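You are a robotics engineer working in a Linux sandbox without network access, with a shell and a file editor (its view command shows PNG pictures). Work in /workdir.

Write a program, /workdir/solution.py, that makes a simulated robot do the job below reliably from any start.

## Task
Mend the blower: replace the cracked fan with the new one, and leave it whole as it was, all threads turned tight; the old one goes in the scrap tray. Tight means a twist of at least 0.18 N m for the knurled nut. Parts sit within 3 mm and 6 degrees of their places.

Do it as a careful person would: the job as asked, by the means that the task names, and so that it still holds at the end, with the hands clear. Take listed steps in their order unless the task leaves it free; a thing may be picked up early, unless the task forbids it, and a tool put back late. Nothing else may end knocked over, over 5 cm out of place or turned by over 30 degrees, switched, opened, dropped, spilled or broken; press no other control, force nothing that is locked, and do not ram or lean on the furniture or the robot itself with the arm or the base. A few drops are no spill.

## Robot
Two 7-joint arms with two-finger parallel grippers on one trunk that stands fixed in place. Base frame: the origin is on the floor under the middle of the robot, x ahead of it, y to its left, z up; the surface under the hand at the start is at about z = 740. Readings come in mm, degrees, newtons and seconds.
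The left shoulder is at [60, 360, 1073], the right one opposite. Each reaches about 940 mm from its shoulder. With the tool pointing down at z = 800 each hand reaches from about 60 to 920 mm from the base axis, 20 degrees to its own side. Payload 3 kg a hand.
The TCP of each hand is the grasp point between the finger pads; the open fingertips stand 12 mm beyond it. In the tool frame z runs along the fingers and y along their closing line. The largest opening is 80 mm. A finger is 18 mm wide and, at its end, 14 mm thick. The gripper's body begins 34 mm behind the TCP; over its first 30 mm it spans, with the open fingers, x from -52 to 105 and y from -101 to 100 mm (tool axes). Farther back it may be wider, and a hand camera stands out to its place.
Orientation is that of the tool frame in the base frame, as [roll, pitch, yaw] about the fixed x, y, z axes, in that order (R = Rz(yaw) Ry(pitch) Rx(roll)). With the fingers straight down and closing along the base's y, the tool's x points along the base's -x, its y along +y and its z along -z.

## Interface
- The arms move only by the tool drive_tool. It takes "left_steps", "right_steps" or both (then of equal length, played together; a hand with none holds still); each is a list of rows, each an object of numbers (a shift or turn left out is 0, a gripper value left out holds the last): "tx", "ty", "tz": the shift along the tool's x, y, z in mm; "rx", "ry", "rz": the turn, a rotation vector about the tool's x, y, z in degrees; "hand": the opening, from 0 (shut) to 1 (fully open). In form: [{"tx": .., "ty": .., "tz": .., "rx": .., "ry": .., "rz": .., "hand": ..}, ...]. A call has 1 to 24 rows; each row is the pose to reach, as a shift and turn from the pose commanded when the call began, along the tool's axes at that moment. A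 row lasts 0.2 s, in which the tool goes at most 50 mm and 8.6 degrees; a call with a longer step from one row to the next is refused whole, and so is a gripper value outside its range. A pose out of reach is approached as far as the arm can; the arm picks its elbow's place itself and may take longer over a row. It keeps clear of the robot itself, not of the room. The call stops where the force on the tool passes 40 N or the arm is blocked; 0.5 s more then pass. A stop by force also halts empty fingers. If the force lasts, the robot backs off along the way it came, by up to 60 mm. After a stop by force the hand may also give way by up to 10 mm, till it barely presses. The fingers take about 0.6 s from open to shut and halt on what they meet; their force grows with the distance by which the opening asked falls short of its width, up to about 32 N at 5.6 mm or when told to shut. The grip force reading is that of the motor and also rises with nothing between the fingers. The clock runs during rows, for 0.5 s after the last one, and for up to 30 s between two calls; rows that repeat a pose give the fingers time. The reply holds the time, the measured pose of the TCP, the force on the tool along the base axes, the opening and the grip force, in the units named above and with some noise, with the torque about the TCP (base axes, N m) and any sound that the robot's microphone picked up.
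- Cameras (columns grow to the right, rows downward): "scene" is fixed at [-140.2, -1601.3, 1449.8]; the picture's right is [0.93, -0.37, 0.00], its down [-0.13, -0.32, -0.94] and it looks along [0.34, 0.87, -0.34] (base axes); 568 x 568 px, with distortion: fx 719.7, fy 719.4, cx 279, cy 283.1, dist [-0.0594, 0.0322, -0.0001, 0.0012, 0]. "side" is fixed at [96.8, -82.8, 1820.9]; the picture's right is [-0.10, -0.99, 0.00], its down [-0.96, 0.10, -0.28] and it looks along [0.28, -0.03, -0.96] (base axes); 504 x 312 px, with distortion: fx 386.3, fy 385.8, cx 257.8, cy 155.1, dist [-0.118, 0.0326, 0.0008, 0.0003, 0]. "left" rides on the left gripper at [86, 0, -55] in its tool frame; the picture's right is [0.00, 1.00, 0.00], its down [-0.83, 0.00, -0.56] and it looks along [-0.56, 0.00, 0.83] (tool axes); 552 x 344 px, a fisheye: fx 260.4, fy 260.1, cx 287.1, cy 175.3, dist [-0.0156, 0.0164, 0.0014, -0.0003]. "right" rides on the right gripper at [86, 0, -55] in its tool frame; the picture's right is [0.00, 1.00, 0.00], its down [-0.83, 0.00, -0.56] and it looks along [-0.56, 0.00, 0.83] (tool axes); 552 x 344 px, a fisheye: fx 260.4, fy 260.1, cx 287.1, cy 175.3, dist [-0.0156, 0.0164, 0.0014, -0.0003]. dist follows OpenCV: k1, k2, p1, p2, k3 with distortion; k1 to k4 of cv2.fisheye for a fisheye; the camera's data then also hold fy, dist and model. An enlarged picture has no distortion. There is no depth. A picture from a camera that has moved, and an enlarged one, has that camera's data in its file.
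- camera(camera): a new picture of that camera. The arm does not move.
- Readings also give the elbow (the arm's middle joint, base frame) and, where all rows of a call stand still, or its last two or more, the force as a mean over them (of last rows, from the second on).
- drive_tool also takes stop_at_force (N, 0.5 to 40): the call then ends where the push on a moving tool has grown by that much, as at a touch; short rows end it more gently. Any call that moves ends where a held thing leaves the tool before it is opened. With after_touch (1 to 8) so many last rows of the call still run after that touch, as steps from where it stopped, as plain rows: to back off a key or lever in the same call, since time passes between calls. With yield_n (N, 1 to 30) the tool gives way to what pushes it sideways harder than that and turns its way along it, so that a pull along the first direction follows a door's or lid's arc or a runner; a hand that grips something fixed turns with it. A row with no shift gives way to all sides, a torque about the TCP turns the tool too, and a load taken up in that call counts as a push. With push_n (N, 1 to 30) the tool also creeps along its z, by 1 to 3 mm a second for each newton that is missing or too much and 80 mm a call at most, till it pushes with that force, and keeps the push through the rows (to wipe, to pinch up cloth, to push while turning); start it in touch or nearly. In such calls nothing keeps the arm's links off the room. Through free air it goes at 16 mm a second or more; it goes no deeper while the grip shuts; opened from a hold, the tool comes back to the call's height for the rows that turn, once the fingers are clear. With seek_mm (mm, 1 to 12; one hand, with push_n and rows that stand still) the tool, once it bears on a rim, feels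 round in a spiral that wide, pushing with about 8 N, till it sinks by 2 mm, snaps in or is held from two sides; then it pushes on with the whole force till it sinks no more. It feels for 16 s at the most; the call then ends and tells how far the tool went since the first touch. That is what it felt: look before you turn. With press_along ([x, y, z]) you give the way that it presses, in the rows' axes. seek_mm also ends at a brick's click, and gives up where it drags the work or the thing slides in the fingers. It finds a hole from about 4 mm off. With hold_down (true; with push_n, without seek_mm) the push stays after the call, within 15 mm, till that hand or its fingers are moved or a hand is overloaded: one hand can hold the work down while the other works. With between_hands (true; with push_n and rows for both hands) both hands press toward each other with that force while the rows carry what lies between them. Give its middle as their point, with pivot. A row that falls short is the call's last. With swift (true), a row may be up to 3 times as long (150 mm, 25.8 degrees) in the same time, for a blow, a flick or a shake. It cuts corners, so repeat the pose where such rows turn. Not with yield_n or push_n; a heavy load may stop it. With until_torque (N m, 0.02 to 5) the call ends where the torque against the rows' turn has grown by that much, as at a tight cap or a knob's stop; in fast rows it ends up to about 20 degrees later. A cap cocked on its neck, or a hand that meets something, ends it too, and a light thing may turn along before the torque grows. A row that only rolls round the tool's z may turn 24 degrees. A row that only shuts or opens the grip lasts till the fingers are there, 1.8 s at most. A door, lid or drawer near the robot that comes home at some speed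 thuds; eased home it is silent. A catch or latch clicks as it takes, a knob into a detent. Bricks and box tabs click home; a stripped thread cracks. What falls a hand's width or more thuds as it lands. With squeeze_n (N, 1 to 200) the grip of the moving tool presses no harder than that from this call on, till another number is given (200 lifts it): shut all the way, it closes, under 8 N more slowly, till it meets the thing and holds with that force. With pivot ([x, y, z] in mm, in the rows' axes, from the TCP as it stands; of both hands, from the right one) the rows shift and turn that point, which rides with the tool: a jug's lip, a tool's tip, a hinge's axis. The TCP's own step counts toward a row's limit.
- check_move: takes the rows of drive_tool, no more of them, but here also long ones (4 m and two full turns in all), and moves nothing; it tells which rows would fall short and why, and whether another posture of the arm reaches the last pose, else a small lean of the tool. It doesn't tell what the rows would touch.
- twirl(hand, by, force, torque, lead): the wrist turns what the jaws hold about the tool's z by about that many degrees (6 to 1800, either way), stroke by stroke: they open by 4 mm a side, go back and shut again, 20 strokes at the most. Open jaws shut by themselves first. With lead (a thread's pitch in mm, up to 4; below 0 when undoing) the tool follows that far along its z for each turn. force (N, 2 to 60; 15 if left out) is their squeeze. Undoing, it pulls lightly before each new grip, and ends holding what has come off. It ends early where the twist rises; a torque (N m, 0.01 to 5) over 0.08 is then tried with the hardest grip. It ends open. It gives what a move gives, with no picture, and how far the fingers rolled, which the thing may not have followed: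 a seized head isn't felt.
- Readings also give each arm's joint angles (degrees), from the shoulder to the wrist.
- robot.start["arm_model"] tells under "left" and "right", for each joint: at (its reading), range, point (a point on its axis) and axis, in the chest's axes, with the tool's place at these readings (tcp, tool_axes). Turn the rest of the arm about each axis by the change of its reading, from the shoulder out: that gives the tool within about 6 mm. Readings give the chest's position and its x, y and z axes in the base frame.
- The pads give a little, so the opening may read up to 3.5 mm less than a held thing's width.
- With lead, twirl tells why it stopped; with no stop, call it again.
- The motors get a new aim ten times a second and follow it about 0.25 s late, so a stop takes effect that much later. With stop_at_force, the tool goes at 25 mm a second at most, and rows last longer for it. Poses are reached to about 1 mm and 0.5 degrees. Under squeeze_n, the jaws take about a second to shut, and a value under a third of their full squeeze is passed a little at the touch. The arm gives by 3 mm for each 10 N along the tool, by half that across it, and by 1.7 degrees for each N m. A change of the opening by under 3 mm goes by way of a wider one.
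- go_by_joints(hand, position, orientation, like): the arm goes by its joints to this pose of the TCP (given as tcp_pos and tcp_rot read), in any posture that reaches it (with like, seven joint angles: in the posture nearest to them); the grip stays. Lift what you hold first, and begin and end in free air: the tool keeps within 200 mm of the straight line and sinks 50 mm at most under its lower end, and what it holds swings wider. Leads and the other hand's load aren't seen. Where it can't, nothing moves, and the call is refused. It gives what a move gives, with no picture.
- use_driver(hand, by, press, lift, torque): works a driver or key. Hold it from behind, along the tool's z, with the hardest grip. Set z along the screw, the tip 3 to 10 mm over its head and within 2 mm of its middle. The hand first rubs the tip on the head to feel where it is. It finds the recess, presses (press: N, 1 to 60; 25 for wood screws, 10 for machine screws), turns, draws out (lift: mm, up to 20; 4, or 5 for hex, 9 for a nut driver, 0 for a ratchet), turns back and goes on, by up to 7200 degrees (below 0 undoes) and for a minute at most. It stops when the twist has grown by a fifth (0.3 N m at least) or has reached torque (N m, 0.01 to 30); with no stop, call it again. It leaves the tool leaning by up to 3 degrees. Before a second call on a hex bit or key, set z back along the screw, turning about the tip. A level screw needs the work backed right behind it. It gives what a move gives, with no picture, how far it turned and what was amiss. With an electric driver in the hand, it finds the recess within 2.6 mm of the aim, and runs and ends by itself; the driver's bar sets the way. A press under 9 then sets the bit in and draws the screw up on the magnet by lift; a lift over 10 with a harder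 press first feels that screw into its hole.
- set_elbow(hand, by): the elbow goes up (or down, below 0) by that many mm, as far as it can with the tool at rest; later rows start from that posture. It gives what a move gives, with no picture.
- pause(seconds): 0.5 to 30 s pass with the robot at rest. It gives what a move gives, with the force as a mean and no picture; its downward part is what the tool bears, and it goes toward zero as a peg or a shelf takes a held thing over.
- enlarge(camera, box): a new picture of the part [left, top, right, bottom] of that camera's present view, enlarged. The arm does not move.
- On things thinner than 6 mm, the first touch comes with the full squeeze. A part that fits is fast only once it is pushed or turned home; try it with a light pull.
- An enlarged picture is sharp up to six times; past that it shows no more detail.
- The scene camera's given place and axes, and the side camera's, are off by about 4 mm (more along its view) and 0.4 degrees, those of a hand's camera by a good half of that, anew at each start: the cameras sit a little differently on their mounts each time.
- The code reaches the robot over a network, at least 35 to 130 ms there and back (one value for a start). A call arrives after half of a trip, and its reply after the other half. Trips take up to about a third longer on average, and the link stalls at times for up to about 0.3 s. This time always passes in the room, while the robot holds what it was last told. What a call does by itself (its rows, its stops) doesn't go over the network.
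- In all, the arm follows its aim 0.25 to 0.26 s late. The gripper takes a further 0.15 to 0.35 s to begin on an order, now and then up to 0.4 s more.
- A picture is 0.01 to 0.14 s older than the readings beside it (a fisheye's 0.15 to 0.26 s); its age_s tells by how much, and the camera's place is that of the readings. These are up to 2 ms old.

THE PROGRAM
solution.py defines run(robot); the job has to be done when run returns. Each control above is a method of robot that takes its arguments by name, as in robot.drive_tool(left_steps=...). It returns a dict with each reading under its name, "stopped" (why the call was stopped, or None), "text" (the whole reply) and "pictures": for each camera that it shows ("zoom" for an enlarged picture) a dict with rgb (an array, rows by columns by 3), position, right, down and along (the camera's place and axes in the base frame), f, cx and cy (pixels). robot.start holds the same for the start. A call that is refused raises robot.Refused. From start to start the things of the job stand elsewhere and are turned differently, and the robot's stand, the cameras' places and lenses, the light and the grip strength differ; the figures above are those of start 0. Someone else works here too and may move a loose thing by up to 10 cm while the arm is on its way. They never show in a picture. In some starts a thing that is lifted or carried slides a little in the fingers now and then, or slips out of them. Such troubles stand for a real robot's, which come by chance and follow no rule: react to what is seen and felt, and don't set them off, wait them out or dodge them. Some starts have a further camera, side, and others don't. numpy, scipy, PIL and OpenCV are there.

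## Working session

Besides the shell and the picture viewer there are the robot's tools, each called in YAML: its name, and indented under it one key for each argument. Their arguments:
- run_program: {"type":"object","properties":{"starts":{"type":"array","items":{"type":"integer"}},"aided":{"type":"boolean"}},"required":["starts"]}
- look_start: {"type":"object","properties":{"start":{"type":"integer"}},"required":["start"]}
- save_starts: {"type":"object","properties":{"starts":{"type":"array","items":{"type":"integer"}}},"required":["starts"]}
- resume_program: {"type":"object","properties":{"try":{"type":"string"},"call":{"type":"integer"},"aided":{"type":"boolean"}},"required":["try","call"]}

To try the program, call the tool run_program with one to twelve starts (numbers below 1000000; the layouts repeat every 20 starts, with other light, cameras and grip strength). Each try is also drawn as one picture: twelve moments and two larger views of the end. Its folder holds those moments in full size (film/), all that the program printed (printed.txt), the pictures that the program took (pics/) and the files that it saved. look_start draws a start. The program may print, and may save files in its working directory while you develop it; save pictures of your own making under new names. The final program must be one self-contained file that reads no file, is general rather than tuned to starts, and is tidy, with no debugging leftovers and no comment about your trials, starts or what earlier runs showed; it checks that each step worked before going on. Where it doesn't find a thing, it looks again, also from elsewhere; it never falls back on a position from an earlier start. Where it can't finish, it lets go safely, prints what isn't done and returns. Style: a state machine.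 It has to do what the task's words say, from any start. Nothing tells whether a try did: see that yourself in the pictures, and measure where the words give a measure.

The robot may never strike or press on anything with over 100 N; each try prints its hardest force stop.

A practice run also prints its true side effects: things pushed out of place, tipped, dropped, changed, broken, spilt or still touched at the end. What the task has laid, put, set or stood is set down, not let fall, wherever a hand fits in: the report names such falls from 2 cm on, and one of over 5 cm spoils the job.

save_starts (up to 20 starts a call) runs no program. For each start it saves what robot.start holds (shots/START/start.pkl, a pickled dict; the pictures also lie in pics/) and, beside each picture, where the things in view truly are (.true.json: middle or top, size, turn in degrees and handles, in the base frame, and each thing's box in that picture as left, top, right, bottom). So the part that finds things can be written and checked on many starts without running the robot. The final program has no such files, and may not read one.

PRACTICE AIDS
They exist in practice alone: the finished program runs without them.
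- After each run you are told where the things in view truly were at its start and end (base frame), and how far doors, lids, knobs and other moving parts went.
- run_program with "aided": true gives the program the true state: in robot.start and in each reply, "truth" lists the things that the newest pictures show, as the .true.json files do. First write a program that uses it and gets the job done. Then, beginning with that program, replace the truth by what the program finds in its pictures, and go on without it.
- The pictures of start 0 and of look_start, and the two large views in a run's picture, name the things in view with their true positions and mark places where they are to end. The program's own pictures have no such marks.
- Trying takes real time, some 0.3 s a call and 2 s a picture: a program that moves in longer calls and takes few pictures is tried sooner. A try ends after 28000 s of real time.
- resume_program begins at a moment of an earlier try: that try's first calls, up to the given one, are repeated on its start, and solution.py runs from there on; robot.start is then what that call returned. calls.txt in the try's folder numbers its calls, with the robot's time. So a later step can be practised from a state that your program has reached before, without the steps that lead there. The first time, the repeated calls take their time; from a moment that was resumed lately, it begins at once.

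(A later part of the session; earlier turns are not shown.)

```bash
cd /workdir && cat src/c_arm.py
```

```text
# ---------------------------------------------------------------- arms

class Trouble(Exception):
    """A step has not worked."""


class Part:
    """What is known of a part: its top and axis as last seen, and its turn about that axis."""

    def __init__(self, shape):
        self.shape, self.top, self.axis, self.turn = shape, None, UP, 0.0

    def place(self, top, axis=UP):
        self.top, self.axis = np.array(top, float), axis

    @property
    def tilt(self):
        return angle_between(self.axis, UP)

    @property
    def lies_flat(self):
        """On the bench or in the tray."""
        return self.tilt < 4 and self.top[2] < TRAY_FLOOR_Z + self.shape.height + 5


class Link:
    """The robot, its newest readings and the sounds heard."""

    def __init__(self, robot):
        self.robot, self.readings, self.sounds = robot, robot.start, []

    def act(self, control, **arguments):
        try:
            self.readings = getattr(self.robot, control)(**arguments)
        except self.robot.Refused as refusal:
            raise Trouble(f'{control} was refused: {refusal}') from refusal
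        self.sounds.append(str(self.readings.get('heard') or ''))
        return self.readings


def tool_axes(yaw, pitch):
    """The tool pointing down, turned by yaw and leaning about its closing line by pitch."""
    return turned('z', yaw) @ np.diag([-1.0, 1.0, -1.0]) @ turned('y', pitch)


class Arm:
    """One arm with its gripper and camera. Yaw counts on past a half turn, as the wrist does."""

    def __init__(self, link, side):
        self.link, self.side = link, side
        self.sign = 1 if side == 'left' else -1
        self.shoulder = np.array([60.0, 360.0 * self.sign, 1073.0])
        self.mount, self.calibrated = np.zeros(6), False
        self.full_view = None
        self.held, self.hold = None, np.zeros(3)

    def reading(self, name):
        return self.link.readings[f'{self.side}_{name}']

    @property
    def tcp(self):
        return np.array(self.reading('tcp_pos'), float)

    @property
    def axes(self):
        return turned('xyz', self.reading('tcp_rot'))

    @property
    def opening(self):
        return self.reading('gripper_width')

    @property
    def pitch(self):
        return math.degrees(math.atan2(self.axes[2, 0], -self.axes[2, 2]))

    @property
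    def yaw(self):
        roughly = self.bearing(self.tcp) + self.sign * self.reading('joint angles')[6]
        return roughly + wrapped(math.degrees(math.atan2(-self.axes[0, 1], self.axes[1, 1])) - roughly)

    @property
    def held_top(self):
        return self.tcp + self.axes @ self.hold

    def within_reach(self, place):
        """The place itself, or the nearest one at its height that the hand gets to with ease."""
        way = (place - self.shoulder) * (1, 1, 0)
        return place - way * max(0.0, 1 - 680.0 / np.linalg.norm(way))

    def bearing(self, place):
        return math.degrees(math.atan2(place[1] - self.shoulder[1], place[0] - self.shoulder[0]))

    def yaw_range(self, place):
        """The yaws that the wrist takes with ease at a place."""
        middle = self.bearing(place) - 45.0 * self.sign
        return middle - 145.0, middle + 145.0

    def drive(self, rows, **options):
        """Play rows; tells whether they ran to their end."""
        reply = self.link.act('drive_tool', **{f'{self.side}_steps': rows}, **options)
        if self.held and self.opening < self.held.shape.width - 12:
            part, self.held = self.held, None
            part.place(self.tcp)
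            raise Trouble(f'the {part.shape.name} has left the fingers')
        return not reply['stopped']

    def follow(self, poses, opening=None, **options):
        """Pass through (place, axes) poses, a row each."""
        place, axes = self.tcp, self.axes
        for first in range(0, len(poses), 24):
            rows = []
            for target, target_axes in poses[first:first + 24]:
                step = [*(axes.T @ (target - place)), *Rotation.from_matrix(axes.T @ target_axes).as_rotvec(degrees=True)]
                rows.append(dict(zip(('tx', 'ty', 'tz', 'rx', 'ry', 'rz'), map(float, step))))
            if opening is not None:
                rows[0]['hand'] = opening / 80.0
            if not self.drive(rows, **options):
                return False
            place, axes = target, target_axes
        return True

    def move(self, to, yaw=None, pitch=0.0, pace=30.0, opening=None):
        """Go straight to a pose through free air, starting and ending softly."""
        start, first_yaw, first_pitch = self.tcp, self.yaw, self.pitch
        yaw = first_yaw if yaw is None else yaw
        count = math.ceil(max(np.linalg.norm(to - start) / pace,
                              math.hypot(yaw - first_yaw, pitch - first_pitch) / 5.5, 0.1))
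        shares = [t * t * (3 - 2 * t) for t in np.arange(1, count + 1) / count]
        poses = [(start + share * (to - start), tool_axes(first_yaw + share * (yaw - first_yaw),
                                                          first_pitch + share * (pitch - first_pitch)))
                 for share in shares]
        if not self.follow(poses + poses[-1:] * (1 < count < 24), opening):
            raise Trouble(f"the {self.side} hand was stopped: {self.link.readings['stopped']}")
        if np.linalg.norm(self.tcp - to) > 12 or abs(self.yaw - yaw) > 6:
            raise Trouble(f'the {self.side} hand fell short of its aim')

    def settle(self, to, yaw=None, pitch=0.0, within=0.7):
        """Move, then correct what is left over."""
        yaw = self.yaw if yaw is None else yaw
        for _ in range(5):
            if np.linalg.norm(self.tcp - to) < within and math.hypot(self.yaw - yaw, self.pitch - pitch) < 1.0:
                break
            self.move(to, yaw, pitch, pace=15.0)

    def feel(self, shift, force, pace=2.5):
        """Shift slowly; tells whether that force was met on the way."""
        count = math.ceil(np.linalg.norm(shift) / pace + 1e-6)
        poses = [(self.tcp + shift * k / count, self.axes) for k in range(1, count + 1)]
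        return not self.follow(poses, stop_at_force=force)

    def roll(self, yaw, rise=0.0, pace=23.0, **options):
        """Turn about the tool's own axis; tells whether it went all the way."""
        by = self.yaw - yaw
        count = min(24, max(1, math.ceil(abs(by) / pace)))
        return self.drive([{'rz': by * k / count, 'tz': -rise * k / count} for k in range(1, count + 1)], **options)

    def grip(self, part):
        self.drive([{'hand': 0.0}])
        if abs(self.opening - part.shape.width) > 3.5:
            width = self.opening
            self.release(part.shape.width + 18)
            raise Trouble(f'the fingers shut to {width:.0f} mm, which is not the {part.shape.name}')
        self.held, self.hold = part, np.array([0.0, 0.0, part.shape.grip])

    def release(self, opening):
        self.held = None
        self.drive([{'hand': opening / 80.0}])

    def look(self):
        picture = self.link.robot.camera(camera=self.side)['pictures'][self.side]
        self.full_view = View(picture, self.tcp, self.axes, self.opening, self.mount)
        return self.full_view

    def look_closely(self, middle, radius):
        """An enlarged view of a level disc."""
        known = self.full_view
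        angles = np.linspace(0, 2 * math.pi, 24)
        outline = middle + radius * np.stack([np.cos(angles), np.sin(angles), 0 * angles], 1)
        pixels = known.project(known.tcp + (outline - self.tcp) @ self.axes @ known.tool.T)
        centre, half = (pixels.min(0) + pixels.max(0)) / 2, max(np.ptp(pixels, axis=0).max() / 2, 45)
        size = np.array(known.image.shape[1::-1])
        low, high = np.clip(centre - half, 0, size - 40), np.clip(centre + half, 40, size)
        picture = self.link.robot.enlarge(camera=self.side, box=[int(v) for v in (*low, *high)])['pictures']['zoom']
        return View(picture, self.tcp, self.axes, self.opening, self.mount)


# ---------------------------------------------------------------- bench

class BenchMap:
    """Free bench and tall things on it, from views taken high above."""

    CELL = 5.0

    def __init__(self, views, blower, low_things):
        x, y = np.meshgrid(np.arange(100, 1050, self.CELL), np.arange(-850, 850, self.CELL), indexing='ij')
        self.points = np.stack([x, y, np.full_like(x, BENCH_Z)], -1)
        tints = [view.tints(self.points) for view in views]
        green = ndimage.binary_opening(np.any([tint['green'] for tint in tints], 0), iterations=2)
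        patches, _ = ndimage.label(green)
        free = patches == 1 + np.argmax(np.bincount(patches.ravel())[1:])
        free |= ndimage.binary_closing(free)
        bench = cv2.fillConvexPoly(np.zeros(free.shape, np.uint8), cv2.convexHull(np.argwhere(free)[:, ::-1]), 1) > 0
        tall = bench & ~free & ~ndimage.binary_dilation(np.any([tint['red'] for tint in tints], 0), iterations=2)
        for middle, radius in [(blower, 150.0), *low_things]:
            tall &= self.distance(middle) > radius
        self.room = self.CELL * ndimage.distance_transform_edt(free)
        self.headroom = self.CELL * ndimage.distance_transform_edt(~ndimage.binary_opening(tall, iterations=4))

    def distance(self, place):
        return np.linalg.norm(self.points[..., :2] - place[:2], axis=-1)

    def read(self, field, places):
        cells = np.rint((places[..., :2] - self.points[0, 0, :2]) / self.CELL).astype(int)
        return field[tuple(np.moveaxis(np.clip(cells, 0, np.array(field.shape) - 1), -1, 0))]

    def way_width(self, start, end):
        """How near a straight way comes to anything tall but the blower."""
        return self.read(self.headroom, np.linspace(start, end, 25)).min(0)

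    def best_yaw(self, arm, place, blower):
        """The yaw, as near to straight ahead as may be, at which the hand is clear of tall things."""
        body = np.array([(x, y, 0) for x in np.linspace(-55, 130, 7) for y in np.linspace(-101, 101, 7)])

        def merit(yaw):
            outline = place + body @ tool_axes(yaw, 0).T
            clear = min(self.read(self.headroom, outline).min(),
                        np.linalg.norm((outline - blower)[:, :2], axis=1).min() - HOUSING.radius)
            return 10 * min(clear, 25.0) - 0.2 * abs(yaw)

        low, high = arm.yaw_range(place)
        return float(max((yaw for yaw in range(-270, 271, 15) if low <= yaw <= high), key=merit))

    def free_spot(self, arm, radius, blower, avoid):
        """A place near the blower where this arm can lay down a thing, and pick it up again."""
        from_blower = self.distance(blower)
        margins = [3 * (self.room - radius - 40), self.headroom - 170, 2 * (from_blower - 250),
                   self.way_width(np.broadcast_to(blower, self.points.shape), self.points) - 150,
                   2 * (740 - self.distance(arm.shoulder)), 2 * (self.points[..., 0] - 280),
                   arm.sign * (self.points[..., 1] - blower[1]) - 60]
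        margins += [self.distance(middle) - radius - keep for middle, keep in avoid]
        merit = 8 * sum(np.minimum(margin, 0) for margin in margins) - from_blower
        index = np.unravel_index(np.argmax(merit), merit.shape)
        if self.room[index] < radius + 5:
            raise Trouble('there is no free place on the bench')
        return self.points[index]
```

```bash
cd /workdir && cat src/d_job.py; cat dev/hooks.py; cat build.sh; cat dev/vis.py
```

```text
# ---------------------------------------------------------------- the job

THREAD_PITCH = 1.25
SHAFT_TIP_Z = RIM_Z - 9.0
TIGHTENING_TORQUE = 0.27
OVER_BLOWER_Z = RIM_Z + 60.0
OVER_ALL_Z = BENCH_Z + 325.0
LEAST_SUPPORT = 0.35


def measure(view, shape, near, reach, rises=(0.0,), axes=(UP,), slack=(3.0, 1.0, 0.0)):
    """The pose of a part that is about at near, at one of these rises and with one of these axes."""
    cell = 0.8 if shape.circles[0][0] > 50 else 0.4
    votes = [vote_circles(view, shape, near + rise * axis, axis, reach, cell) for rise in rises for axis in axes]
    return fit_circles([view], shape, max(votes, key=lambda vote: vote.support), slack)


def find(view, shape, near, reach):
    """Roughly where a part stands upright, at the height of near and within reach of it; or None."""
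    if shape is NUT:
        pose, least = find_nut(view, near, reach), 0.5
    elif shape in (NEW_FAN, OLD_FAN):
        pose, least = find_fan(view, 'white' if shape is NEW_FAN else 'tan', near, reach)[0], 0.55
    else:
        pose, least = vote_circles(view, shape, near, UP, reach, 2.0), 0.3
    return pose if pose.support >= least else None


Step = namedtuple('Step', 'aim hand part again')


class Job:
    """The state machine. Each state is a method that returns the next state."""

    STEPS = {
        'survey': Step('find the blower, the new fan and the tray', None, None, 'survey'),
        'pull_guard': Step('take the guard off', 'left', 'guard', 'pull_guard'),
        'park_guard': Step('lay the guard aside', 'left', 'guard', 'pull_guard'),
        'undo_nut': Step('undo the nut', 'right', 'nut', 'undo_nut'),
        'park_nut': Step('lay the nut aside', 'right', 'nut', 'undo_nut'),
        'pull_old_fan': Step('take the cracked fan out', 'right', 'old_fan', 'pull_old_fan'),
        'scrap_old_fan': Step('lay the cracked fan in the scrap tray', 'right', 'old_fan', 'pull_old_fan'),
        'pick_new_fan': Step('pick up the new fan', 'left', 'new_fan', 'pick_new_fan'),
        'bring_new_fan': Step('bring the new fan to the shaft', 'left', 'new_fan', 'pick_new_fan'),
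        'seat_new_fan': Step('slide the new fan home', 'left', 'new_fan', 'pick_new_fan'),
        'pick_nut': Step('pick up the nut', 'right', 'nut', 'pick_nut'),
        'bring_nut': Step('bring the nut to the shaft', 'right', 'nut', 'pick_nut'),
        'start_nut': Step('start the nut on its thread', 'right', 'nut', 'pick_nut'),
        'run_nut_down': Step('run the nut down', 'right', 'nut', 'pick_nut'),
        'tighten_nut': Step('tighten the nut', 'right', 'nut', 'pick_nut'),
        'pick_guard': Step('pick up the guard', 'left', 'guard', 'pick_guard'),
        'bring_guard': Step('bring the guard to the housing', 'left', 'guard', 'pick_guard'),
        'press_guard': Step('press the guard on', 'left', 'guard', 'pick_guard'),
    }
    MOST_TROUBLES = 6

    def __init__(self, robot):
        self.link = Link(robot)
        self.left, self.right = Arm(self.link, 'left'), Arm(self.link, 'right')
        self.housing, self.guard, self.nut = Part(HOUSING), Part(GUARD), Part(NUT)
        self.old_fan, self.new_fan = Part(OLD_FAN), Part(NEW_FAN)
        self.tray = self.bench = self.blade_turn = None
        self.step = self.STEPS['survey']

    def run(self):
        state, troubles = 'survey', Counter()
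        while state != 'done':
            self.step = self.STEPS.get(state, self.step)
            try:
                state = getattr(self, state)()
            except Trouble as trouble:
                print(f'Could not {self.step.aim}: {trouble}.')
                troubles[self.step.again] += 1
                state = 'recover' if troubles[self.step.again] <= self.MOST_TROUBLES else 'give_up'

    # ------------------------------------------------------------ getting about

    def travel(self, arm, to, yaw, pitch=0.0, opening=None):
        """Bring an empty hand to a pose, over whatever stands in between."""
        if apart(arm.tcp, to) < 45 and (abs(yaw - arm.yaw) < 20 or min(arm.tcp[2], to[2]) > RIM_Z):
            height = min(arm.tcp[2], to[2])
        elif self.bench and self.bench.way_width(arm.tcp, to) > 150:
            height = OVER_BLOWER_Z
        else:
            height = OVER_ALL_Z
        if arm.tcp[2] < height - 5:
            arm.move(at_height(arm.tcp, height))
        first_yaw = float(np.clip(yaw, *arm.yaw_range(arm.tcp)))
        if abs(first_yaw - arm.yaw) > 40 and abs(arm.pitch) < 2:
            arm.roll(first_yaw)
        if to[2] < height - 5:
            arm.move(at_height(to, height), yaw, pitch)
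        arm.move(to, yaw, pitch, opening=opening)

    def stand_aside(self, arm):
        """Take a hand out of the other's way."""
        rest = np.array([430.0, 500.0 * arm.sign, OVER_ALL_Z])
        if np.linalg.norm(arm.tcp - rest) > 30:
            self.travel(arm, rest, 0.0, opening=80.0)

    def hover(self, arm, top, yaw=None, over=55.0):
        """Put the hand where its camera sees all of a part."""
        self.stand_aside(self.right if arm is self.left else self.left)
        if yaw is None:
            yaw = 0.0 if top[2] > RIM_Z - 40 else self.bench.best_yaw(arm, top, self.housing.top)
        self.travel(arm, top + over * UP + 25.0 * tool_axes(yaw, 0)[:, 0], yaw, opening=80.0)

    def seat(self, shape):
        """Where the top of a part belongs on the blower."""
        return at_height(self.housing.top, shape.seat)

    def on_blower(self, part):
        """Whether a part is on the blower's axis, if not yet home."""
        return (apart(part.top, self.housing.top) < 4 and part.tilt < 4
                and -3 < part.top[2] - part.shape.seat < 14)

    # ------------------------------------------------------------ looking

    def close_up(self, arm, shape, top, **options):
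        view = arm.look_closely(top + shape.circles[0][1] * UP, shape.circles[0][0] + 14)
        return measure(view, shape, top, 12.0, **options)

    def sight(self, arm, part):
        """Hover over a part that should stand upright, and measure where it is."""
        shape = part.shape
        for _ in range(3):
            self.hover(arm, part.top)
            if arm.calibrated:
                pose = self.close_up(arm, shape, part.top)
                if pose.support > LEAST_SUPPORT:
                    part.place(at_height(pose.top, part.top[2]))
                    return
            rough = find(arm.look(), shape, part.top, 130.0) or self.search(arm, shape, part.top)
            if not rough:
                break
            shift = apart(rough.top, part.top)
            part.place(rough.top)
            if not arm.calibrated and shift < 25:
                self.calibrate(arm, part)
        raise Trouble(f'the {shape.name} is not to be seen where it was')

    def search(self, arm, shape, near):
        """Look for an upright part from higher up, and from several sides."""
        for ahead, aside, z in ((-30, 0, 0), (-120, 120, 80), (-60, -120, 40)):
            place = np.array([np.clip(near[0] + ahead, 330, 620), near[1] + aside * arm.sign, OVER_ALL_Z + z])
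            self.travel(arm, arm.within_reach(place), 0.0, 12.0, opening=80.0)
            pose = find(arm.look(), shape, near, 300.0)
            if pose:
                return pose
        return None

    def calibrate(self, arm, part):
        """Find how the camera sits on its mount, from views of a large round part from three sides."""
        shape = part.shape
        views, poses = [], []
        for yaw, over in ((-180.0 * arm.sign, 55.0), (-90.0 * arm.sign, 120.0), (0.0, 55.0)):
            self.hover(arm, part.top, yaw, over)
            views.append(arm.look_closely(part.top + shape.circles[0][1] * UP, shape.circles[0][0] + 14))
            poses.append(measure(views[-1], shape, part.top, 15.0, range(-8, 9, 2), slack=(3.0, 3.0, 0.0)))
        top = at_height((poses[0].top + poses[2].top) / 2, part.top[2])
        arm.mount[:3] = views[2].tool.T @ (top - poses[2].top)
        pose = fit_circles(views, shape, Pose(top, UP, 0), (2.0, 0.0, 0.0), calibrate=True)
        if pose.support < LEAST_SUPPORT:
            arm.mount[:] = 0
            raise Trouble(f'the views of the {shape.name} do not agree')
        part.place(pose.top)
        arm.calibrated = True

    def track_down(self, arm, part):
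        """Find a part that has fallen or shifted, however it now lies."""
        shape = part.shape
        over_blower = apart(part.top, self.housing.top) < 200
        self.hover(arm, at_height(part.top, RIM_Z + 30), 0.0)
        view = arm.look()
        for z in [shape.seat] * over_blower + [BENCH_Z + shape.height]:
            rough = find(view, shape, at_height(part.top, z), 150.0)
            if rough:
                pose = self.close_up(arm, shape, rough.top, rises=range(-4, 15, 2), slack=(3.0, 3.0, 3.0))
                if pose.support > LEAST_SUPPORT:
                    part.place(pose.top, pose.axis)
                    return
        raise Trouble(f'the {shape.name} is nowhere to be seen')

    def check_home(self, arm, part, within):
        """Look whether a part that has just been let go sits in its place on the blower."""
        shape = part.shape
        self.hover(arm, at_height(self.housing.top, max(shape.seat, RIM_Z)))
        if shape is not GUARD:
            self.sight(arm, self.housing)
        pose = self.close_up(arm, shape, self.seat(shape), rises=range(-2, 9, 2), slack=(3.0, 3.0, 3.0))
        if pose.support < LEAST_SUPPORT:
            raise Trouble(f'the {shape.name} is not to be seen on the blower')
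        part.place(pose.top, pose.axis)
        if not self.on_blower(part) or part.top[2] > shape.seat + within or part.tilt > 2:
            raise Trouble(f'the {shape.name} is not home')

    # ------------------------------------------------------------ handling

    def take(self, arm, part, yaw=None):
        """Come down on a part that has just been sighted, and grip it."""
        place = part.top + part.shape.grip * UP
        yaw = arm.yaw if yaw is None else yaw
        self.travel(arm, place + 18 * UP, yaw, opening=part.shape.width + 18)
        if arm.feel(place - arm.tcp, 6.0, pace=4.0) and arm.tcp[2] > place[2] + 2:
            raise Trouble(f'the fingers met something over the {part.shape.name}')
        arm.settle(place, yaw)
        arm.grip(part)
        part.turn -= arm.yaw

    def leave(self, arm):
        """Let go of the held part and rise from it."""
        part = arm.held
        part.turn += arm.yaw
        arm.release(part.shape.width + 18)
        arm.move(arm.tcp + 30 * UP, pace=15.0)

    def carry(self, arm, to, yaw):
        """Take the held part to over a place, just clear of the blower."""
        shape = arm.held.shape
        height = RIM_Z + 10 + shape.radius / 10 + shape.height
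        if arm.tcp[2] < height - 3:
            arm.move(at_height(arm.tcp, height), pace=20.0)
        first_yaw = float(np.clip(yaw, *arm.yaw_range(arm.tcp)))
        if abs(first_yaw - arm.yaw) > 40:
            arm.roll(first_yaw, pace=15.0)
        arm.move(at_height(to, height), yaw, pace=25.0)

    def set_down(self, arm, place):
        """Lower the held part until the bench or the tray takes it at this place."""
        part = arm.held
        top = place + part.shape.height * UP
        arm.move(top + 20 * UP, pace=20.0)
        if not arm.feel(-30 * UP, 3.0):
            raise Trouble(f'nothing took the weight of the {part.shape.name}')
        part.place(top)
        self.leave(arm)

    def park(self, arm):
        """Lay the held part on a free piece of bench."""
        shape = arm.held.shape
        others = [(part.top, part.shape.radius + 60) for part in (self.new_fan, self.guard, self.nut)
                  if part is not arm.held and part.lies_flat]
        spot = self.bench.free_spot(arm, max(shape.radius, 30.0), self.housing.top, others)
        self.carry(arm, spot, self.bench.best_yaw(arm, spot, self.housing.top))
        self.set_down(arm, spot)

    def line_up(self, arm, yaw, foot_z, most_tilt):
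        """Bring the held part onto the blower's axis, its foot at this height."""
        part, shape = arm.held, arm.held.shape
        self.carry(arm, self.housing.top, yaw)
        pose = self.close_up(arm, shape, arm.tcp - shape.grip * UP, rises=range(-8, 5, 2), slack=(3.0, 3.0, 5.0))
        if pose.support < 0.25 or angle_between(pose.axis, -arm.axes[:, 2]) > most_tilt:
            raise Trouble(f'the {shape.name} has shifted in the fingers')
        arm.hold = (pose.top - arm.tcp) @ arm.axes
        pitch = -math.degrees(math.asin(-(pose.axis @ arm.axes)[0]))
        top = at_height(self.housing.top, foot_z + shape.height)
        aim = top - tool_axes(yaw, pitch) @ arm.hold
        arm.move(aim + 10 * UP, yaw, pitch, pace=15.0)
        if arm.feel(aim - arm.tcp, 4.0):
            raise Trouble(f'the {shape.name} met something over the blower')
        arm.settle(aim, yaw, pitch, within=0.6)
        part.place(top)

    def regrip_nut(self, yaw):
        """Take a new hold of the nut on the shaft."""
        arm = self.right
        arm.release(NUT.width + 12)
        arm.roll(yaw)
        arm.settle(self.nut.top + NUT.grip * UP, yaw, within=0.9)
        arm.grip(self.nut)

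    def turn_nut(self, yaw, **options):
        """One stroke along the thread; tells whether it went all the way."""
        arm, first_yaw = self.right, self.right.yaw
        through = arm.roll(yaw, (yaw - first_yaw) / 360 * THREAD_PITCH, **options)
        self.nut.top[2] = max(self.nut.top[2] + (arm.yaw - first_yaw) / 360 * THREAD_PITCH, NUT.seat)
        return through

    def nut_is_caught(self):
        """A light pull tells whether the thread has hold of the nut."""
        arm = self.right
        before = arm.tcp
        caught = arm.feel(5 * UP, 4.0, pace=1.0) and arm.tcp[2] < before[2] + 2.5
        if caught:
            arm.move(before)
        return caught

    def let_go(self, arm):
        """Put down what a hand still holds: aside if it is free, else where it sticks."""
        if arm.held and not arm.feel(6 * UP, 4.0, pace=1.0):
            self.park(arm)
        if arm.held:
            self.leave(arm)

    # ------------------------------------------------------------ states

    def survey(self):
        views = []
        for x, y in ((475.0, 280.0), (400.0, 400.0), (560.0, 220.0)):
            for arm in (self.left, self.right):
                self.travel(arm, np.array([x, y * arm.sign, BENCH_Z + 490]), 0.0, 12.0, opening=80.0)
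            views += [self.left.look(), self.right.look()]
            middle = np.array([550.0, 0.0, 0.0])
            guard, fan = ([find(view, shape, at_height(middle, z), 600.0) for view in views]
                          for shape, z in ((GUARD, GUARD.seat), (NEW_FAN, BENCH_Z + NEW_FAN.height)))
            tray = [pose for pose, _ in (find_tray(view, middle, 700.0) for view in views) if pose.support > 0.6]
            if any(guard) and any(fan) and tray:
                guard, fan, self.tray = (max(filter(None, poses), key=lambda pose: pose.support).top
                                         for poses in (guard, fan, tray))
                self.new_fan.place(fan)
                self.note_blower(guard)
                self.bench = BenchMap(views, guard, [(fan, 100.0)])
                return 'pull_guard'
        raise Trouble('not all of them are in view')

    def note_blower(self, place):
        for part in (self.housing, self.old_fan, self.nut, self.guard):
            part.place(at_height(place, part.shape.seat))

    def pull_guard(self):
        arm = self.left
        if self.guard.lies_flat:
            return 'undo_nut'
        self.sight(arm, self.guard)
        self.note_blower(self.guard.top)
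        self.take(arm, self.guard)
        if arm.feel(20 * UP, 25.0):
            raise Trouble('the guard sticks')
        return 'park_guard'

    def park_guard(self):
        self.park(self.left)
        self.sight(self.left, self.guard)
        return 'undo_nut'

    def undo_nut(self):
        arm = self.right
        if self.nut.lies_flat:
            return 'pull_old_fan'
        self.sight(arm, self.housing)
        if self.blade_turn is None:
            self.blade_turn = find_fan(arm.look(), 'tan', self.seat(OLD_FAN), 10.0)[1]
        self.nut.place(at_height(self.housing.top, self.nut.top[2]))
        low, high = arm.yaw_range(self.housing.top)
        self.take(arm, self.nut, low)
        for _ in range(16):
            self.turn_nut(high)
            if self.nut.top[2] > NUT.seat + 4.5 and not self.nut_is_caught():
                return 'park_nut'
            self.regrip_nut(low)
        raise Trouble('the nut does not come off')

    def park_nut(self):
        self.park(self.right)
        self.sight(self.right, self.nut)
        return 'pull_old_fan'

    def in_tray(self, part):
        return apart(part.top, self.tray) < 30 and part.lies_flat

    def pull_old_fan(self):
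        arm = self.right
        if self.in_tray(self.old_fan):
            return 'pick_new_fan'
        self.sight(arm, self.old_fan)
        self.take(arm, self.old_fan)
        if arm.feel(52 * UP, 10.0, pace=5.0):
            raise Trouble('the cracked fan sticks')
        return 'scrap_old_fan'

    def scrap_old_fan(self):
        arm = self.right
        self.carry(arm, self.tray, self.bench.best_yaw(arm, self.tray, self.housing.top))
        pose, _ = find_tray(arm.look(), self.tray, 130.0)
        if pose.support < 0.2:
            raise Trouble('the tray is not in view')
        self.tray = pose.top
        arm.move(at_height(self.tray, arm.tcp[2]))
        self.set_down(arm, at_height(self.tray, TRAY_FLOOR_Z))
        self.sight(arm, self.old_fan)
        if not self.in_tray(self.old_fan):
            raise Trouble('the cracked fan is not in the tray')
        return 'pick_new_fan'

    def pick_new_fan(self):
        arm = self.left
        self.sight(arm, self.housing)
        self.sight(arm, self.new_fan)
        if self.on_blower(self.new_fan):
            self.take(arm, self.new_fan)
            return 'seat_new_fan'
        self.new_fan.turn = find_fan(arm.look(), 'white', self.new_fan.top, 10.0)[1]
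        self.take(arm, self.new_fan)
        return 'bring_new_fan'

    def bring_new_fan(self):
        yaw = wrapped(self.blade_turn - self.new_fan.turn + 30, 120.0) - 30
        self.line_up(self.left, yaw, SHAFT_TIP_Z + 5, 5.0)
        return 'seat_new_fan'

    def seat_new_fan(self):
        arm = self.left
        arm.feel((NEW_FAN.seat - 5 - arm.held_top[2]) * UP, 5.0)
        if arm.held_top[2] > NEW_FAN.seat + 2:
            arm.drive([{}, {}], push_n=10.0, seek_mm=4.0)
        if abs(arm.held_top[2] - NEW_FAN.seat) > 3:
            raise Trouble('the fan does not slide down the shaft')
        self.leave(arm)
        self.check_home(arm, self.new_fan, 2.5)
        return 'pick_nut'

    def pick_nut(self):
        arm = self.right
        self.sight(arm, self.housing)
        self.sight(arm, self.nut)
        if self.on_blower(self.nut):
            self.take(arm, self.nut, arm.yaw_range(self.housing.top)[1])
            return 'start_nut'
        self.take(arm, self.nut)
        return 'bring_nut'

    def bring_nut(self):
        self.line_up(self.right, self.right.yaw_range(self.housing.top)[1], SHAFT_TIP_Z + 4, 3.0)
        return 'start_nut'

    def start_nut(self):
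        arm = self.right
        low, high = arm.yaw_range(self.housing.top)
        for _ in range(3):
            if not arm.feel(-13 * UP, 4.0, pace=2.0):
                raise Trouble('the nut does not meet the shaft')
            arm.roll(low, push_n=4.0, until_torque=0.15)
            self.nut.place(at_height(self.housing.top, arm.held_top[2]))
            if self.nut_is_caught():
                return 'run_nut_down'
            arm.roll(high)
        raise Trouble('the thread does not catch')

    def run_nut_down(self):
        low, high = self.right.yaw_range(self.housing.top)
        for _ in range(14):
            self.regrip_nut(high)
            if not self.turn_nut(low, until_torque=0.12) and self.nut.top[2] < NUT.seat + 1.5:
                return 'tighten_nut'
        raise Trouble('the nut does not come to its seat')

    def tighten_nut(self):
        arm = self.right
        self.nut.place(self.seat(NUT))
        self.regrip_nut(arm.yaw_range(self.housing.top)[1] - 100)
        reply = self.link.act('twirl', hand=arm.side, by=180.0, torque=TIGHTENING_TORQUE, lead=THREAD_PITCH, force=30.0)
        self.leave(arm)
        if 'rose to the torque' not in reply['text']:
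            raise Trouble('the twist did not rise')
        self.check_home(arm, self.nut, 2.0)
        return 'pick_guard'

    def pick_guard(self):
        arm = self.left
        if self.on_blower(self.guard):
            self.sight(arm, self.guard)
            self.take(arm, self.guard)
            return 'press_guard'
        self.sight(arm, self.housing)
        self.sight(arm, self.guard)
        self.take(arm, self.guard)
        return 'bring_guard'

    def bring_guard(self):
        yaw = float(np.clip(-self.guard.turn, *self.left.yaw_range(self.housing.top)))
        self.line_up(self.left, yaw, RIM_Z + 4, 5.0)
        return 'press_guard'

    def press_guard(self):
        arm = self.left
        arm.feel((GUARD.seat - 6 - arm.held_top[2]) * UP, 10.0, pace=2.0)
        self.leave(arm)
        self.check_home(arm, self.guard, 1.5)
        self.stand_aside(arm)
        print('The blower is mended.')
        return 'done'

    def recover(self):
        """After trouble: find the step's part again, and leave it either on the blower's axis or flat."""
        if self.step.part:
            arm, part = getattr(self, self.step.hand), getattr(self, self.step.part)
            self.let_go(arm)
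            self.track_down(arm, part)
            if not (self.on_blower(part) or part.lies_flat):
                raise Trouble(f'the {part.shape.name} lies askew')
        return self.step.again

    def give_up(self):
        for arm in (self.left, self.right):
            try:
                self.let_go(arm)
                self.stand_aside(arm)
            except Trouble as trouble:
                print(f'Could not clear the {arm.side} hand: {trouble}.')
        steps = list(self.STEPS.values())
        print('Not done:', '; '.join(step.aim for step in steps[steps.index(self.step):]) + '.')
        return 'done'


def run(robot):
    Job(robot).run()


# ===== development hooks =====
import pickle as _pk, sys as _sys, io as _io, os as _os
np.set_printoptions(precision=1, suppress=True, linewidth=250)
_log = open('log.txt', 'w')
def LOG(*a): print(*a, file=_log, flush=True)
_print = print
def print(*a, **k):
    _print(*a, **k)
    if 'file' not in k: _print('>>>', *a, file=_log, flush=True)
_S = {'n': 0, 'truth': {}, 'state': '', 'job': None}
_NAMES = {'housing': 'fan housing', 'guard': 'fan guard', 'nut': 'knurled nut', 'new fan': 'fan', 'cracked fan': 'cracked fan'}
def _top(t):
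    xy = t['handles'][0] if 'handles' in t else t['centre']
    return np.array([xy[0], xy[1], t['foot_top_z'][1]])
class _Spy:
    def __init__(s, robot): s.r = robot; s.start = robot.start; s.Refused = robot.Refused
    def __getattr__(s, name):
        def call(**kw):
            o = getattr(s.r, name)(**kw)
            for t in o.get('truth') or []: _S['truth'][t['name']] = t
            if name not in ('camera', 'enlarge'):
                side = kw.get('hand') or ('left' if 'left_steps' in kw else 'right' if 'right_steps' in kw else _S.get('side', 'left')); _S['side'] = side
                rows = kw.get(side + '_steps', [])
                ls = o['text'].split('\n'); k = [i for i, l in enumerate(ls) if l.startswith('chest axes')]
                LOG('   %.1f %s %s n%d %s' % (o['clock'], side[0], name[:5], len(rows), {a: b for a, b in kw.items() if 'steps' not in a and a != 'hand'} or ''), o[side+'_tcp_pos'], o[side+'_tcp_rot'], 'F', o[side+'_contact_force'], 'T', o[side+'_ft_torque'][2], 'w', o[side+'_gripper_width'], o[side+'_gripper_force'], ' | '.join(ls[k[0]+1:])[:200] if k else '')
            return o
        return call
_vinit = View.__init__
def _v(s, *a):
    _vinit(s, *a); _S['n'] += 1; s.n = _S['n']
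    p = dict(s.picture); p['rgb'] = cv2.imencode('.png', p['rgb'][..., ::-1])[1]
    _pk.dump(dict(picture=p, tcp=s.tcp, tool=s.tool, opening=s.opening, mount=s.mount.copy(), truth=dict(_S['truth']), state=_S['state'], caller=_sys._getframe(2).f_code.co_name), open('v%03d.pkl' % s.n, 'wb'))
View.__init__ = _v
def _err(shape, pose):
    t = _S['truth'].get(_NAMES[shape.name])
    return '' if t is None else 'err %s tilt %s yaw %s' % (pose.top - _top(t), t['tilt'], t['yaw'])
_measure, _find = measure, find
def measure(view, shape, *a, **k):
    p = _measure(view, shape, *a, **k)
    LOG('  MEASURE v%d' % view.n, shape.name, p.top, 'axis', p.axis[:2]*57.3, 'sup %.2f' % p.support, 'intool', (p.top-view.tcp)@view.tool, _err(shape, p))
    with open('meas.pkl', 'ab') as f: _pk.dump((view.n, shape.name, tuple(p)), f)
    return p
def find(view, shape, *a, **k):
    p = _find(view, shape, *a, **k)
    LOG('  FIND v%d' % view.n, shape.name, *((p.top, 'sup %.2f' % p.support, _err(shape, p)) if p else ('none',)))
    return p
def _wrap(name):
    f = getattr(Job, name)
    def g(s):
        _S['state'] = name
        LOG('STATE', name, s.link.readings['clock'], '| ' + '; '.join('%s %s %s %s' % (n, _top(t), t['yaw'], t['tilt']) for n, t in _S['truth'].items() if n in _NAMES.values()), '| mounts', np.round(s.left.mount, 2).tolist(), np.round(s.right.mount, 2).tolist())
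        if name == STOP_AT: raise SystemExit
        return f(s)
    setattr(Job, name, g)
for _n in [*Job.STEPS, 'recover', 'give_up']: _wrap(_n)
Job.MOST_TROUBLES = 3
STOP_AT = None
def run(robot):
    try: Job(_Spy(robot)).run()
    except SystemExit: pass
#!/bin/bash
# build.sh [extra files...]  -> solution.py
cd /workdir; cat src/a_head.py src/b_vision.py src/c_arm.py src/d_job.py "$@" > solution.py; python3 -m py_compile solution.py && wc -l solution.py
import pickle, sys, time, glob
exec(open('/workdir/src/a_head.py').read()); exec(open('/workdir/src/b_vision.py').read())
from PIL import Image
np.set_printoptions(precision=2, suppress=True, linewidth=200)
CAMT=np.array([86.,0,-55]); a=math.atan2(0.56,0.83)
CAMR=np.array([[0,1,0],[-math.cos(a),0,-math.sin(a)],[-math.sin(a),0,math.cos(a)]]).T
def tool_of(p):
    R=np.array([p['right'],p['down'],p['along']]).T@CAMR.T
    return np.array(p['position'])-R@CAMT, R
def old(path, z='', opening=80, mount=None):
    p=pickle.load(open(path+'.pkl','rb')); tcp,R=tool_of(p)
    if z: p=pickle.load(open(path+z+'.pkl','rb'))
    return View(p,tcp,R,opening,np.zeros(6) if mount is None else mount)
def draw(view, shape, pose, name=None, scale=1):
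    im=cv2.resize(view.picture['rgb'],None,fx=scale,fy=scale,interpolation=cv2.INTER_CUBIC)
    if pose is not None:
        for u,v in (view.project(circle_points(shape,pose.top,pose.axis)[0])+0.5)*scale-0.5:
            if abs(u)<5000 and abs(v)<5000: cv2.circle(im,(int(round(u)),int(round(v))),1,(255,0,255),-1)
    if name: Image.fromarray(im).save('/workdir/pics/'+name+'.png')
    return im
exec(open('/workdir/src/c_arm.py').read()); exec(open('/workdir/src/d_job.py').read())
def load(run, n, mount=None):
    d=pickle.load(open(glob.glob('/workdir/runs/%s/v%03d.pkl'%(run,n))[0],'rb')); p=dict(d['picture'])
    p['rgb']=np.ascontiguousarray(cv2.imdecode(p['rgb'],1)[...,::-1])
    v=View(p,d['tcp'],d['tool'],d['opening'],d['mount'] if mount is None else mount); v.truth=d['truth']; v.state=d['state']; v.caller=d['caller']; v.n=n
    return v
NAMES = {'housing': 'fan housing', 'guard': 'fan guard', 'nut': 'knurled nut', 'new fan': 'fan', 'cracked fan': 'cracked fan'}
def ttop(v,shape):
    t=v.truth[NAMES[shape.name]]; xy=t['handles'][0] if 'handles' in t else t['centre']
    return np.array([xy[0],xy[1],t['foot_top_z'][1]],float)
def meas(run):
    out=[]
    with open(glob.glob('/workdir/runs/%s/meas.pkl'%run)[0],'rb') as f:
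        try:
            while True: n,name,p=pickle.load(f); out.append((n,name,Pose(*p)))
        except EOFError: return out
SH={s.name:s for s in (HOUSING,GUARD,NUT,NEW_FAN,OLD_FAN)}
```

```bash
cd /workdir && ls runs | tail -30 && ls runs/014_start41 | head -20 && grep -h -E "STATE|>>>" runs/014_start41/log.txt | cut -c1-260
```

```text
010_start0
011_start0
012_start21
012_start22
012_start23
012_start24
012_start25
012_start26
012_start27
012_start28
012_start29
012_start30
012_start34
012_start35
013_start41
013_start42
013_start43
013_start46
014_start41
014_start42
014_start43
014_start44
014_start45
014_start46
014_start47
014_start48
014_start49
014_start50
014_start51
014_start52
calls.txt
film
film.png
log.txt
meas.pkl
pics
printed.txt
solution.py
v001.pkl
v002.pkl
v003.pkl
v004.pkl
v005.pkl
v006.pkl
v007.pkl
v008.pkl
v009.pkl
v010.pkl
v011.pkl
v012.pkl
STATE survey 0.0 |  | mounts [0.0, 0.0, 0.0, 0.0, 0.0, 0.0] [0.0, 0.0, 0.0, 0.0, 0.0, 0.0]
STATE pull_guard 6.8 | fan housing [445.  58. 852.] -61.0 0; fan [505. 411. 776.] 29.0 0; knurled nut [445.  58. 846.] -61.0 0; fan guard [445.  58. 872.] -61.0 0; cracked fan [445.  58. 832.] -61.0 0 | mounts [0.0, 0.0, 0.0, 0.0, 0.0, 0.0] [0.0, 0.0, 0.0, 0.0
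STATE park_guard 41.8 | fan housing [444.  59. 852.] -61.0 0; fan [505. 411. 776.] 29.0 0; knurled nut [444.  59. 846.] -61.0 0; fan guard [442.  60. 892.] -61.0 0; cracked fan [444.  59. 832.] -61.0 0 | mounts [1.74, 0.0, 1.88, 0.11, -0.15, 0.02] [0.0, 0.0, 0
STATE undo_nut 55.1 | fan housing [444.  59. 852.] -61.0 0; fan [505. 411. 776.] 29.0 0; knurled nut [444.  59. 846.] -61.0 0; fan guard [731. 339. 769.] -61.0 0; cracked fan [444.  59. 832.] -61.0 0 | mounts [1.74, 0.0, 1.88, 0.11, -0.15, 0.02] [0.0, 0.0, 0.0
STATE park_nut 172.9 | fan housing [443.  60. 852.] -59.0 0; fan [505. 411. 776.] 29.0 0; knurled nut [442.  59. 859.] 95.0 0; fan guard [731. 339. 769.] -61.0 0; cracked fan [443.  60. 832.] -59.0 0 | mounts [1.74, 0.0, 1.88, 0.11, -0.15, 0.02] [3.97, 1.09, -
STATE pull_old_fan 188.5 | fan housing [443.  60. 852.] -59.0 0; fan [505. 411. 776.] 29.0 0; knurled nut [ 337. -167.  754.] -143.0 0; fan guard [731. 339. 769.] -61.0 0; cracked fan [443.  60. 832.] -59.0 0 | mounts [1.74, 0.0, 1.88, 0.11, -0.15, 0.02] [3.97
STATE scrap_old_fan 204.4 | fan housing [443.  61. 852.] -59.0 0; fan [505. 411. 776.] 29.0 0; knurled nut [ 337. -167.  754.] -143.0 0; fan guard [731. 339. 769.] -61.0 0; cracked fan [444.  61. 884.] -59.0 0 | mounts [1.74, 0.0, 1.88, 0.11, -0.15, 0.02] [3.9
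STATE pick_new_fan 218.9 | fan housing [443.  61. 852.] -59.0 0; fan [505. 411. 776.] 29.0 0; knurled nut [ 337. -167.  754.] -143.0 0; fan guard [731. 339. 769.] -61.0 0; cracked fan [ 467. -333.  780.] -59.0 0 | mounts [1.74, 0.0, 1.88, 0.11, -0.15, 0.02] [3
STATE bring_new_fan 241.5 | fan housing [443.  61. 852.] -59.0 0; fan [505. 412. 776.] 29.0 0; knurled nut [ 337. -167.  754.] -143.0 0; fan guard [731. 339. 769.] -61.0 0; cracked fan [ 467. -333.  780.] -59.0 0 | mounts [1.74, 0.0, 1.88, 0.11, -0.15, 0.02] [
STATE seat_new_fan 253.7 | fan housing [443.  61. 852.] -59.0 0; fan [443.  62. 885.] -60.0 0; knurled nut [ 337. -167.  754.] -143.0 0; fan guard [731. 339. 769.] -61.0 0; cracked fan [ 467. -333.  780.] -59.0 0 | mounts [1.74, 0.0, 1.88, 0.11, -0.15, 0.02] [
STATE pick_nut 284.4 | fan housing [442.  61. 852.] -60.0 0; fan [442.  61. 832.] -58.0 0; knurled nut [ 337. -167.  754.] -143.0 0; fan guard [731. 339. 769.] -61.0 0; cracked fan [ 467. -333.  780.] -59.0 0 | mounts [1.74, 0.0, 1.88, 0.11, -0.15, 0.02] [3.97
STATE bring_nut 305.7 | fan housing [442.  61. 852.] -60.0 0; fan [442.  61. 832.] -58.0 0; knurled nut [ 337. -165.  754.] -143.0 0; fan guard [731. 339. 769.] -61.0 0; cracked fan [ 467. -333.  780.] -59.0 0 | mounts [1.74, 0.0, 1.88, 0.11, -0.15, 0.02] [3.9
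STATE start_nut 318.9 | fan housing [442.  61. 852.] -60.0 0; fan [442.  61. 832.] -58.0 0; knurled nut [443.  63. 862.] 94.0 0; fan guard [731. 339. 769.] -61.0 0; cracked fan [ 467. -333.  780.] -59.0 0 | mounts [1.74, 0.0, 1.88, 0.11, -0.15, 0.02] [3.97, 1.
STATE run_nut_down 326.8 | fan housing [442.  61. 852.] -60.0 0; fan [442.  61. 832.] -58.0 0; knurled nut [442.  61. 853.] 164.0 0; fan guard [731. 339. 769.] -61.0 0; cracked fan [ 467. -333.  780.] -59.0 0 | mounts [1.74, 0.0, 1.88, 0.11, -0.15, 0.02] [3.97
STATE tighten_nut 393.7 | fan housing [443.  61. 852.] -61.0 0; fan [443.  61. 832.] -59.0 0; knurled nut [443.  61. 846.] 24.0 0; fan guard [731. 339. 769.] -61.0 0; cracked fan [ 467. -333.  780.] -59.0 0 | mounts [1.74, 0.0, 1.88, 0.11, -0.15, 0.02] [3.97, 
STATE pick_guard 416.1 | fan housing [444.  61. 852.] -61.0 0; fan [443.  61. 832.] -59.0 0; knurled nut [444.  61. 846.] 21.0 0; fan guard [731. 339. 769.] -61.0 0; cracked fan [ 467. -333.  780.] -59.0 0 | mounts [1.74, 0.0, 1.88, 0.11, -0.15, 0.02] [3.97, 1
STATE bring_guard 436.9 | fan housing [444.  61. 852.] -61.0 0; fan [443.  61. 832.] -59.0 0; knurled nut [444.  61. 846.] 21.0 0; fan guard [731. 340. 769.] -61.0 0; cracked fan [ 467. -333.  780.] -59.0 0 | mounts [1.74, 0.0, 1.88, 0.11, -0.15, 0.02] [3.97, 
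STATE press_guard 447.1 | fan housing [444.  61. 852.] -61.0 0; fan [443.  61. 832.] -59.0 0; knurled nut [444.  61. 846.] 21.0 0; fan guard [444.  61. 886.] -61.0 0; cracked fan [ 467. -333.  780.] -59.0 0 | mounts [1.74, 0.0, 1.88, 0.11, -0.15, 0.02] [3.97, 
>>> The blower is mended.
```

```bash
cd /workdir && for r in runs/014_start*; do echo == $r; grep -h -E "twirl|>>>" $r/log.txt | cut -c1-420; done
```

```text
== runs/014_start41
   409.9 r twirl n0 {'by': 180.0, 'torque': 0.27, 'lead': 1.25, 'force': 30.0} [442.7, 62.4, 846.7] [179.8, 0.0, -50.2] F [-0.6, -0.1, 0.3] T 0.01 w 44.2 0.0 fingers rolled: 2.0 | strokes: 2 | stopped: the twist at the wrist rose to the torque asked for
>>> The blower is mended.
== runs/014_start42
   381.9 r twirl n0 {'by': 180.0, 'torque': 0.27, 'lead': 1.25, 'force': 30.0} [433.3, 17.6, 846.3] [-180.0, 0.0, -67.4] F [-0.3, 0.4, -0.3] T 0.03 w 45.5 0.0 fingers rolled: 21.0 | strokes: 2 | stopped: the twist at the wrist rose to the torque asked for
>>> The blower is mended.
== runs/014_start43
   405.5 r twirl n0 {'by': 180.0, 'torque': 0.27, 'lead': 1.25, 'force': 30.0} [635.0, -42.1, 846.9] [179.9, 0.1, -61.1] F [0.3, 0.3, 0.4] T -0.03 w 44.7 0.1 fingers rolled: 1.0 | strokes: 2 | stopped: the twist at the wrist rose to the torque asked for
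>>> The blower is mended.
== runs/014_start44
>>> Could not pick up the new fan: the fingers shut to 0 mm, which is not the new fan.
   434.9 r twirl n0 {'by': 180.0, 'torque': 0.27, 'lead': 1.25, 'force': 30.0} [516.3, 113.4, 846.7] [179.7, 0.2, -56.3] F [-0.5, 0.2, 0.5] T -0.01 w 45.4 0.0 fingers rolled: 11.0 | strokes: 2 | stopped: the twist at the wrist rose to the torque asked for
>>> The blower is mended.
== runs/014_start45
>>> Could not lay the nut aside: the right hand fell short of its aim.
>>> Could not lay the nut aside: the right hand fell short of its aim.
>>> Could not lay the nut aside: the right hand fell short of its aim.
>>> Could not lay the nut aside: the right hand fell short of its aim.
>>> Could not clear the right hand: the right hand fell short of its aim.
>>> Not done: lay the nut aside; take the cracked fan out; lay the cracked fan in the scrap tray; pick up the new fan; bring the new fan to the shaft; slide the new fan home; pick up the nut; bring the nut to the shaft; start the nut on its thread; run the nut down; tighten the nut; pick up the guard; bring the guard to the housing; press the guard on.
== runs/014_start46
   381.0 r twirl n0 {'by': 180.0, 'torque': 0.27, 'lead': 1.25, 'force': 30.0} [440.1, -132.6, 846.4] [-179.9, 0.2, -84.4] F [0.3, -1.0, -0.8] T -0.01 w 45.5 0.1 fingers rolled: 21.0 | strokes: 2 | stopped: the twist at the wrist rose to the torque asked for
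>>> The blower is mended.
== runs/014_start47
   392.6 r twirl n0 {'by': 180.0, 'torque': 0.27, 'lead': 1.25, 'force': 30.0} [517.4, -191.5, 845.7] [180.0, -0.1, -71.4] F [0.5, -0.1, 0.0] T 0.01 w 45.4 0.0 fingers rolled: 2.0 | strokes: 2 | stopped: the twist at the wrist rose to the torque asked for
>>> The blower is mended.
== runs/014_start48
   387.0 r twirl n0 {'by': 180.0, 'torque': 0.27, 'lead': 1.25, 'force': 30.0} [542.6, 30.4, 846.6] [179.9, 0.2, -69.4] F [0.6, 0.1, 0.9] T 0.03 w 45.4 0.0 fingers rolled: 12.0 | strokes: 2 | stopped: the twist at the wrist rose to the torque asked for
>>> The blower is mended.
== runs/014_start49
>>> Could not bring the new fan to the shaft: the new fan has left the fingers.
>>> Could not bring the new fan to the shaft: the new fan has left the fingers.
   438.6 r twirl n0 {'by': 180.0, 'torque': 0.27, 'lead': 1.25, 'force': 30.0} [408.9, -48.1, 845.8] [179.9, -0.3, -62.9] F [0.6, 0.5, 0.8] T 0.0 w 45.2 0.1 fingers rolled: 11.0 | strokes: 2 | stopped: the twist at the wrist rose to the torque asked for
>>> The blower is mended.
== runs/014_start50
>>> Could not lay the nut aside: the right hand fell short of its aim.
>>> Could not lay the nut aside: the right hand fell short of its aim.
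>>> Could not lay the nut aside: the right hand fell short of its aim.
>>> Could not lay the nut aside: the right hand fell short of its aim.
>>> Could not clear the right hand: the right hand fell short of its aim.
>>> Not done: lay the nut aside; take the cracked fan out; lay the cracked fan in the scrap tray; pick up the new fan; bring the new fan to the shaft; slide the new fan home; pick up the nut; bring the nut to the shaft; start the nut on its thread; run the nut down; tighten the nut; pick up the guard; bring the guard to the housing; press the guard on.
== runs/014_start51
>>> Could not lay the cracked fan in the scrap tray: the cracked fan has left the fingers.
   402.7 r twirl n0 {'by': 180.0, 'torque': 0.27, 'lead': 1.25, 'force': 30.0} [439.5, -41.9, 846.4] [-179.4, 0.2, -50.9] F [0.7, 1.3, -0.6] T 0.0 w 44.2 0.1 fingers rolled: 1.0 | strokes: 2 | stopped: the twist at the wrist rose to the torque asked for
>>> Could not bring the guard to the housing: the guard has left the fingers.
>>> The blower is mended.
== runs/014_start52
   388.6 r twirl n0 {'by': 180.0, 'torque': 0.27, 'lead': 1.25, 'force': 30.0} [448.4, -40.8, 847.0] [180.0, -0.1, -65.1] F [0.0, 0.0, -0.9] T 0.01 w 45.7 0.0 fingers rolled: 2.0 | strokes: 2 | stopped: the twist at the wrist rose to the torque asked for
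>>> The blower is mended.
```

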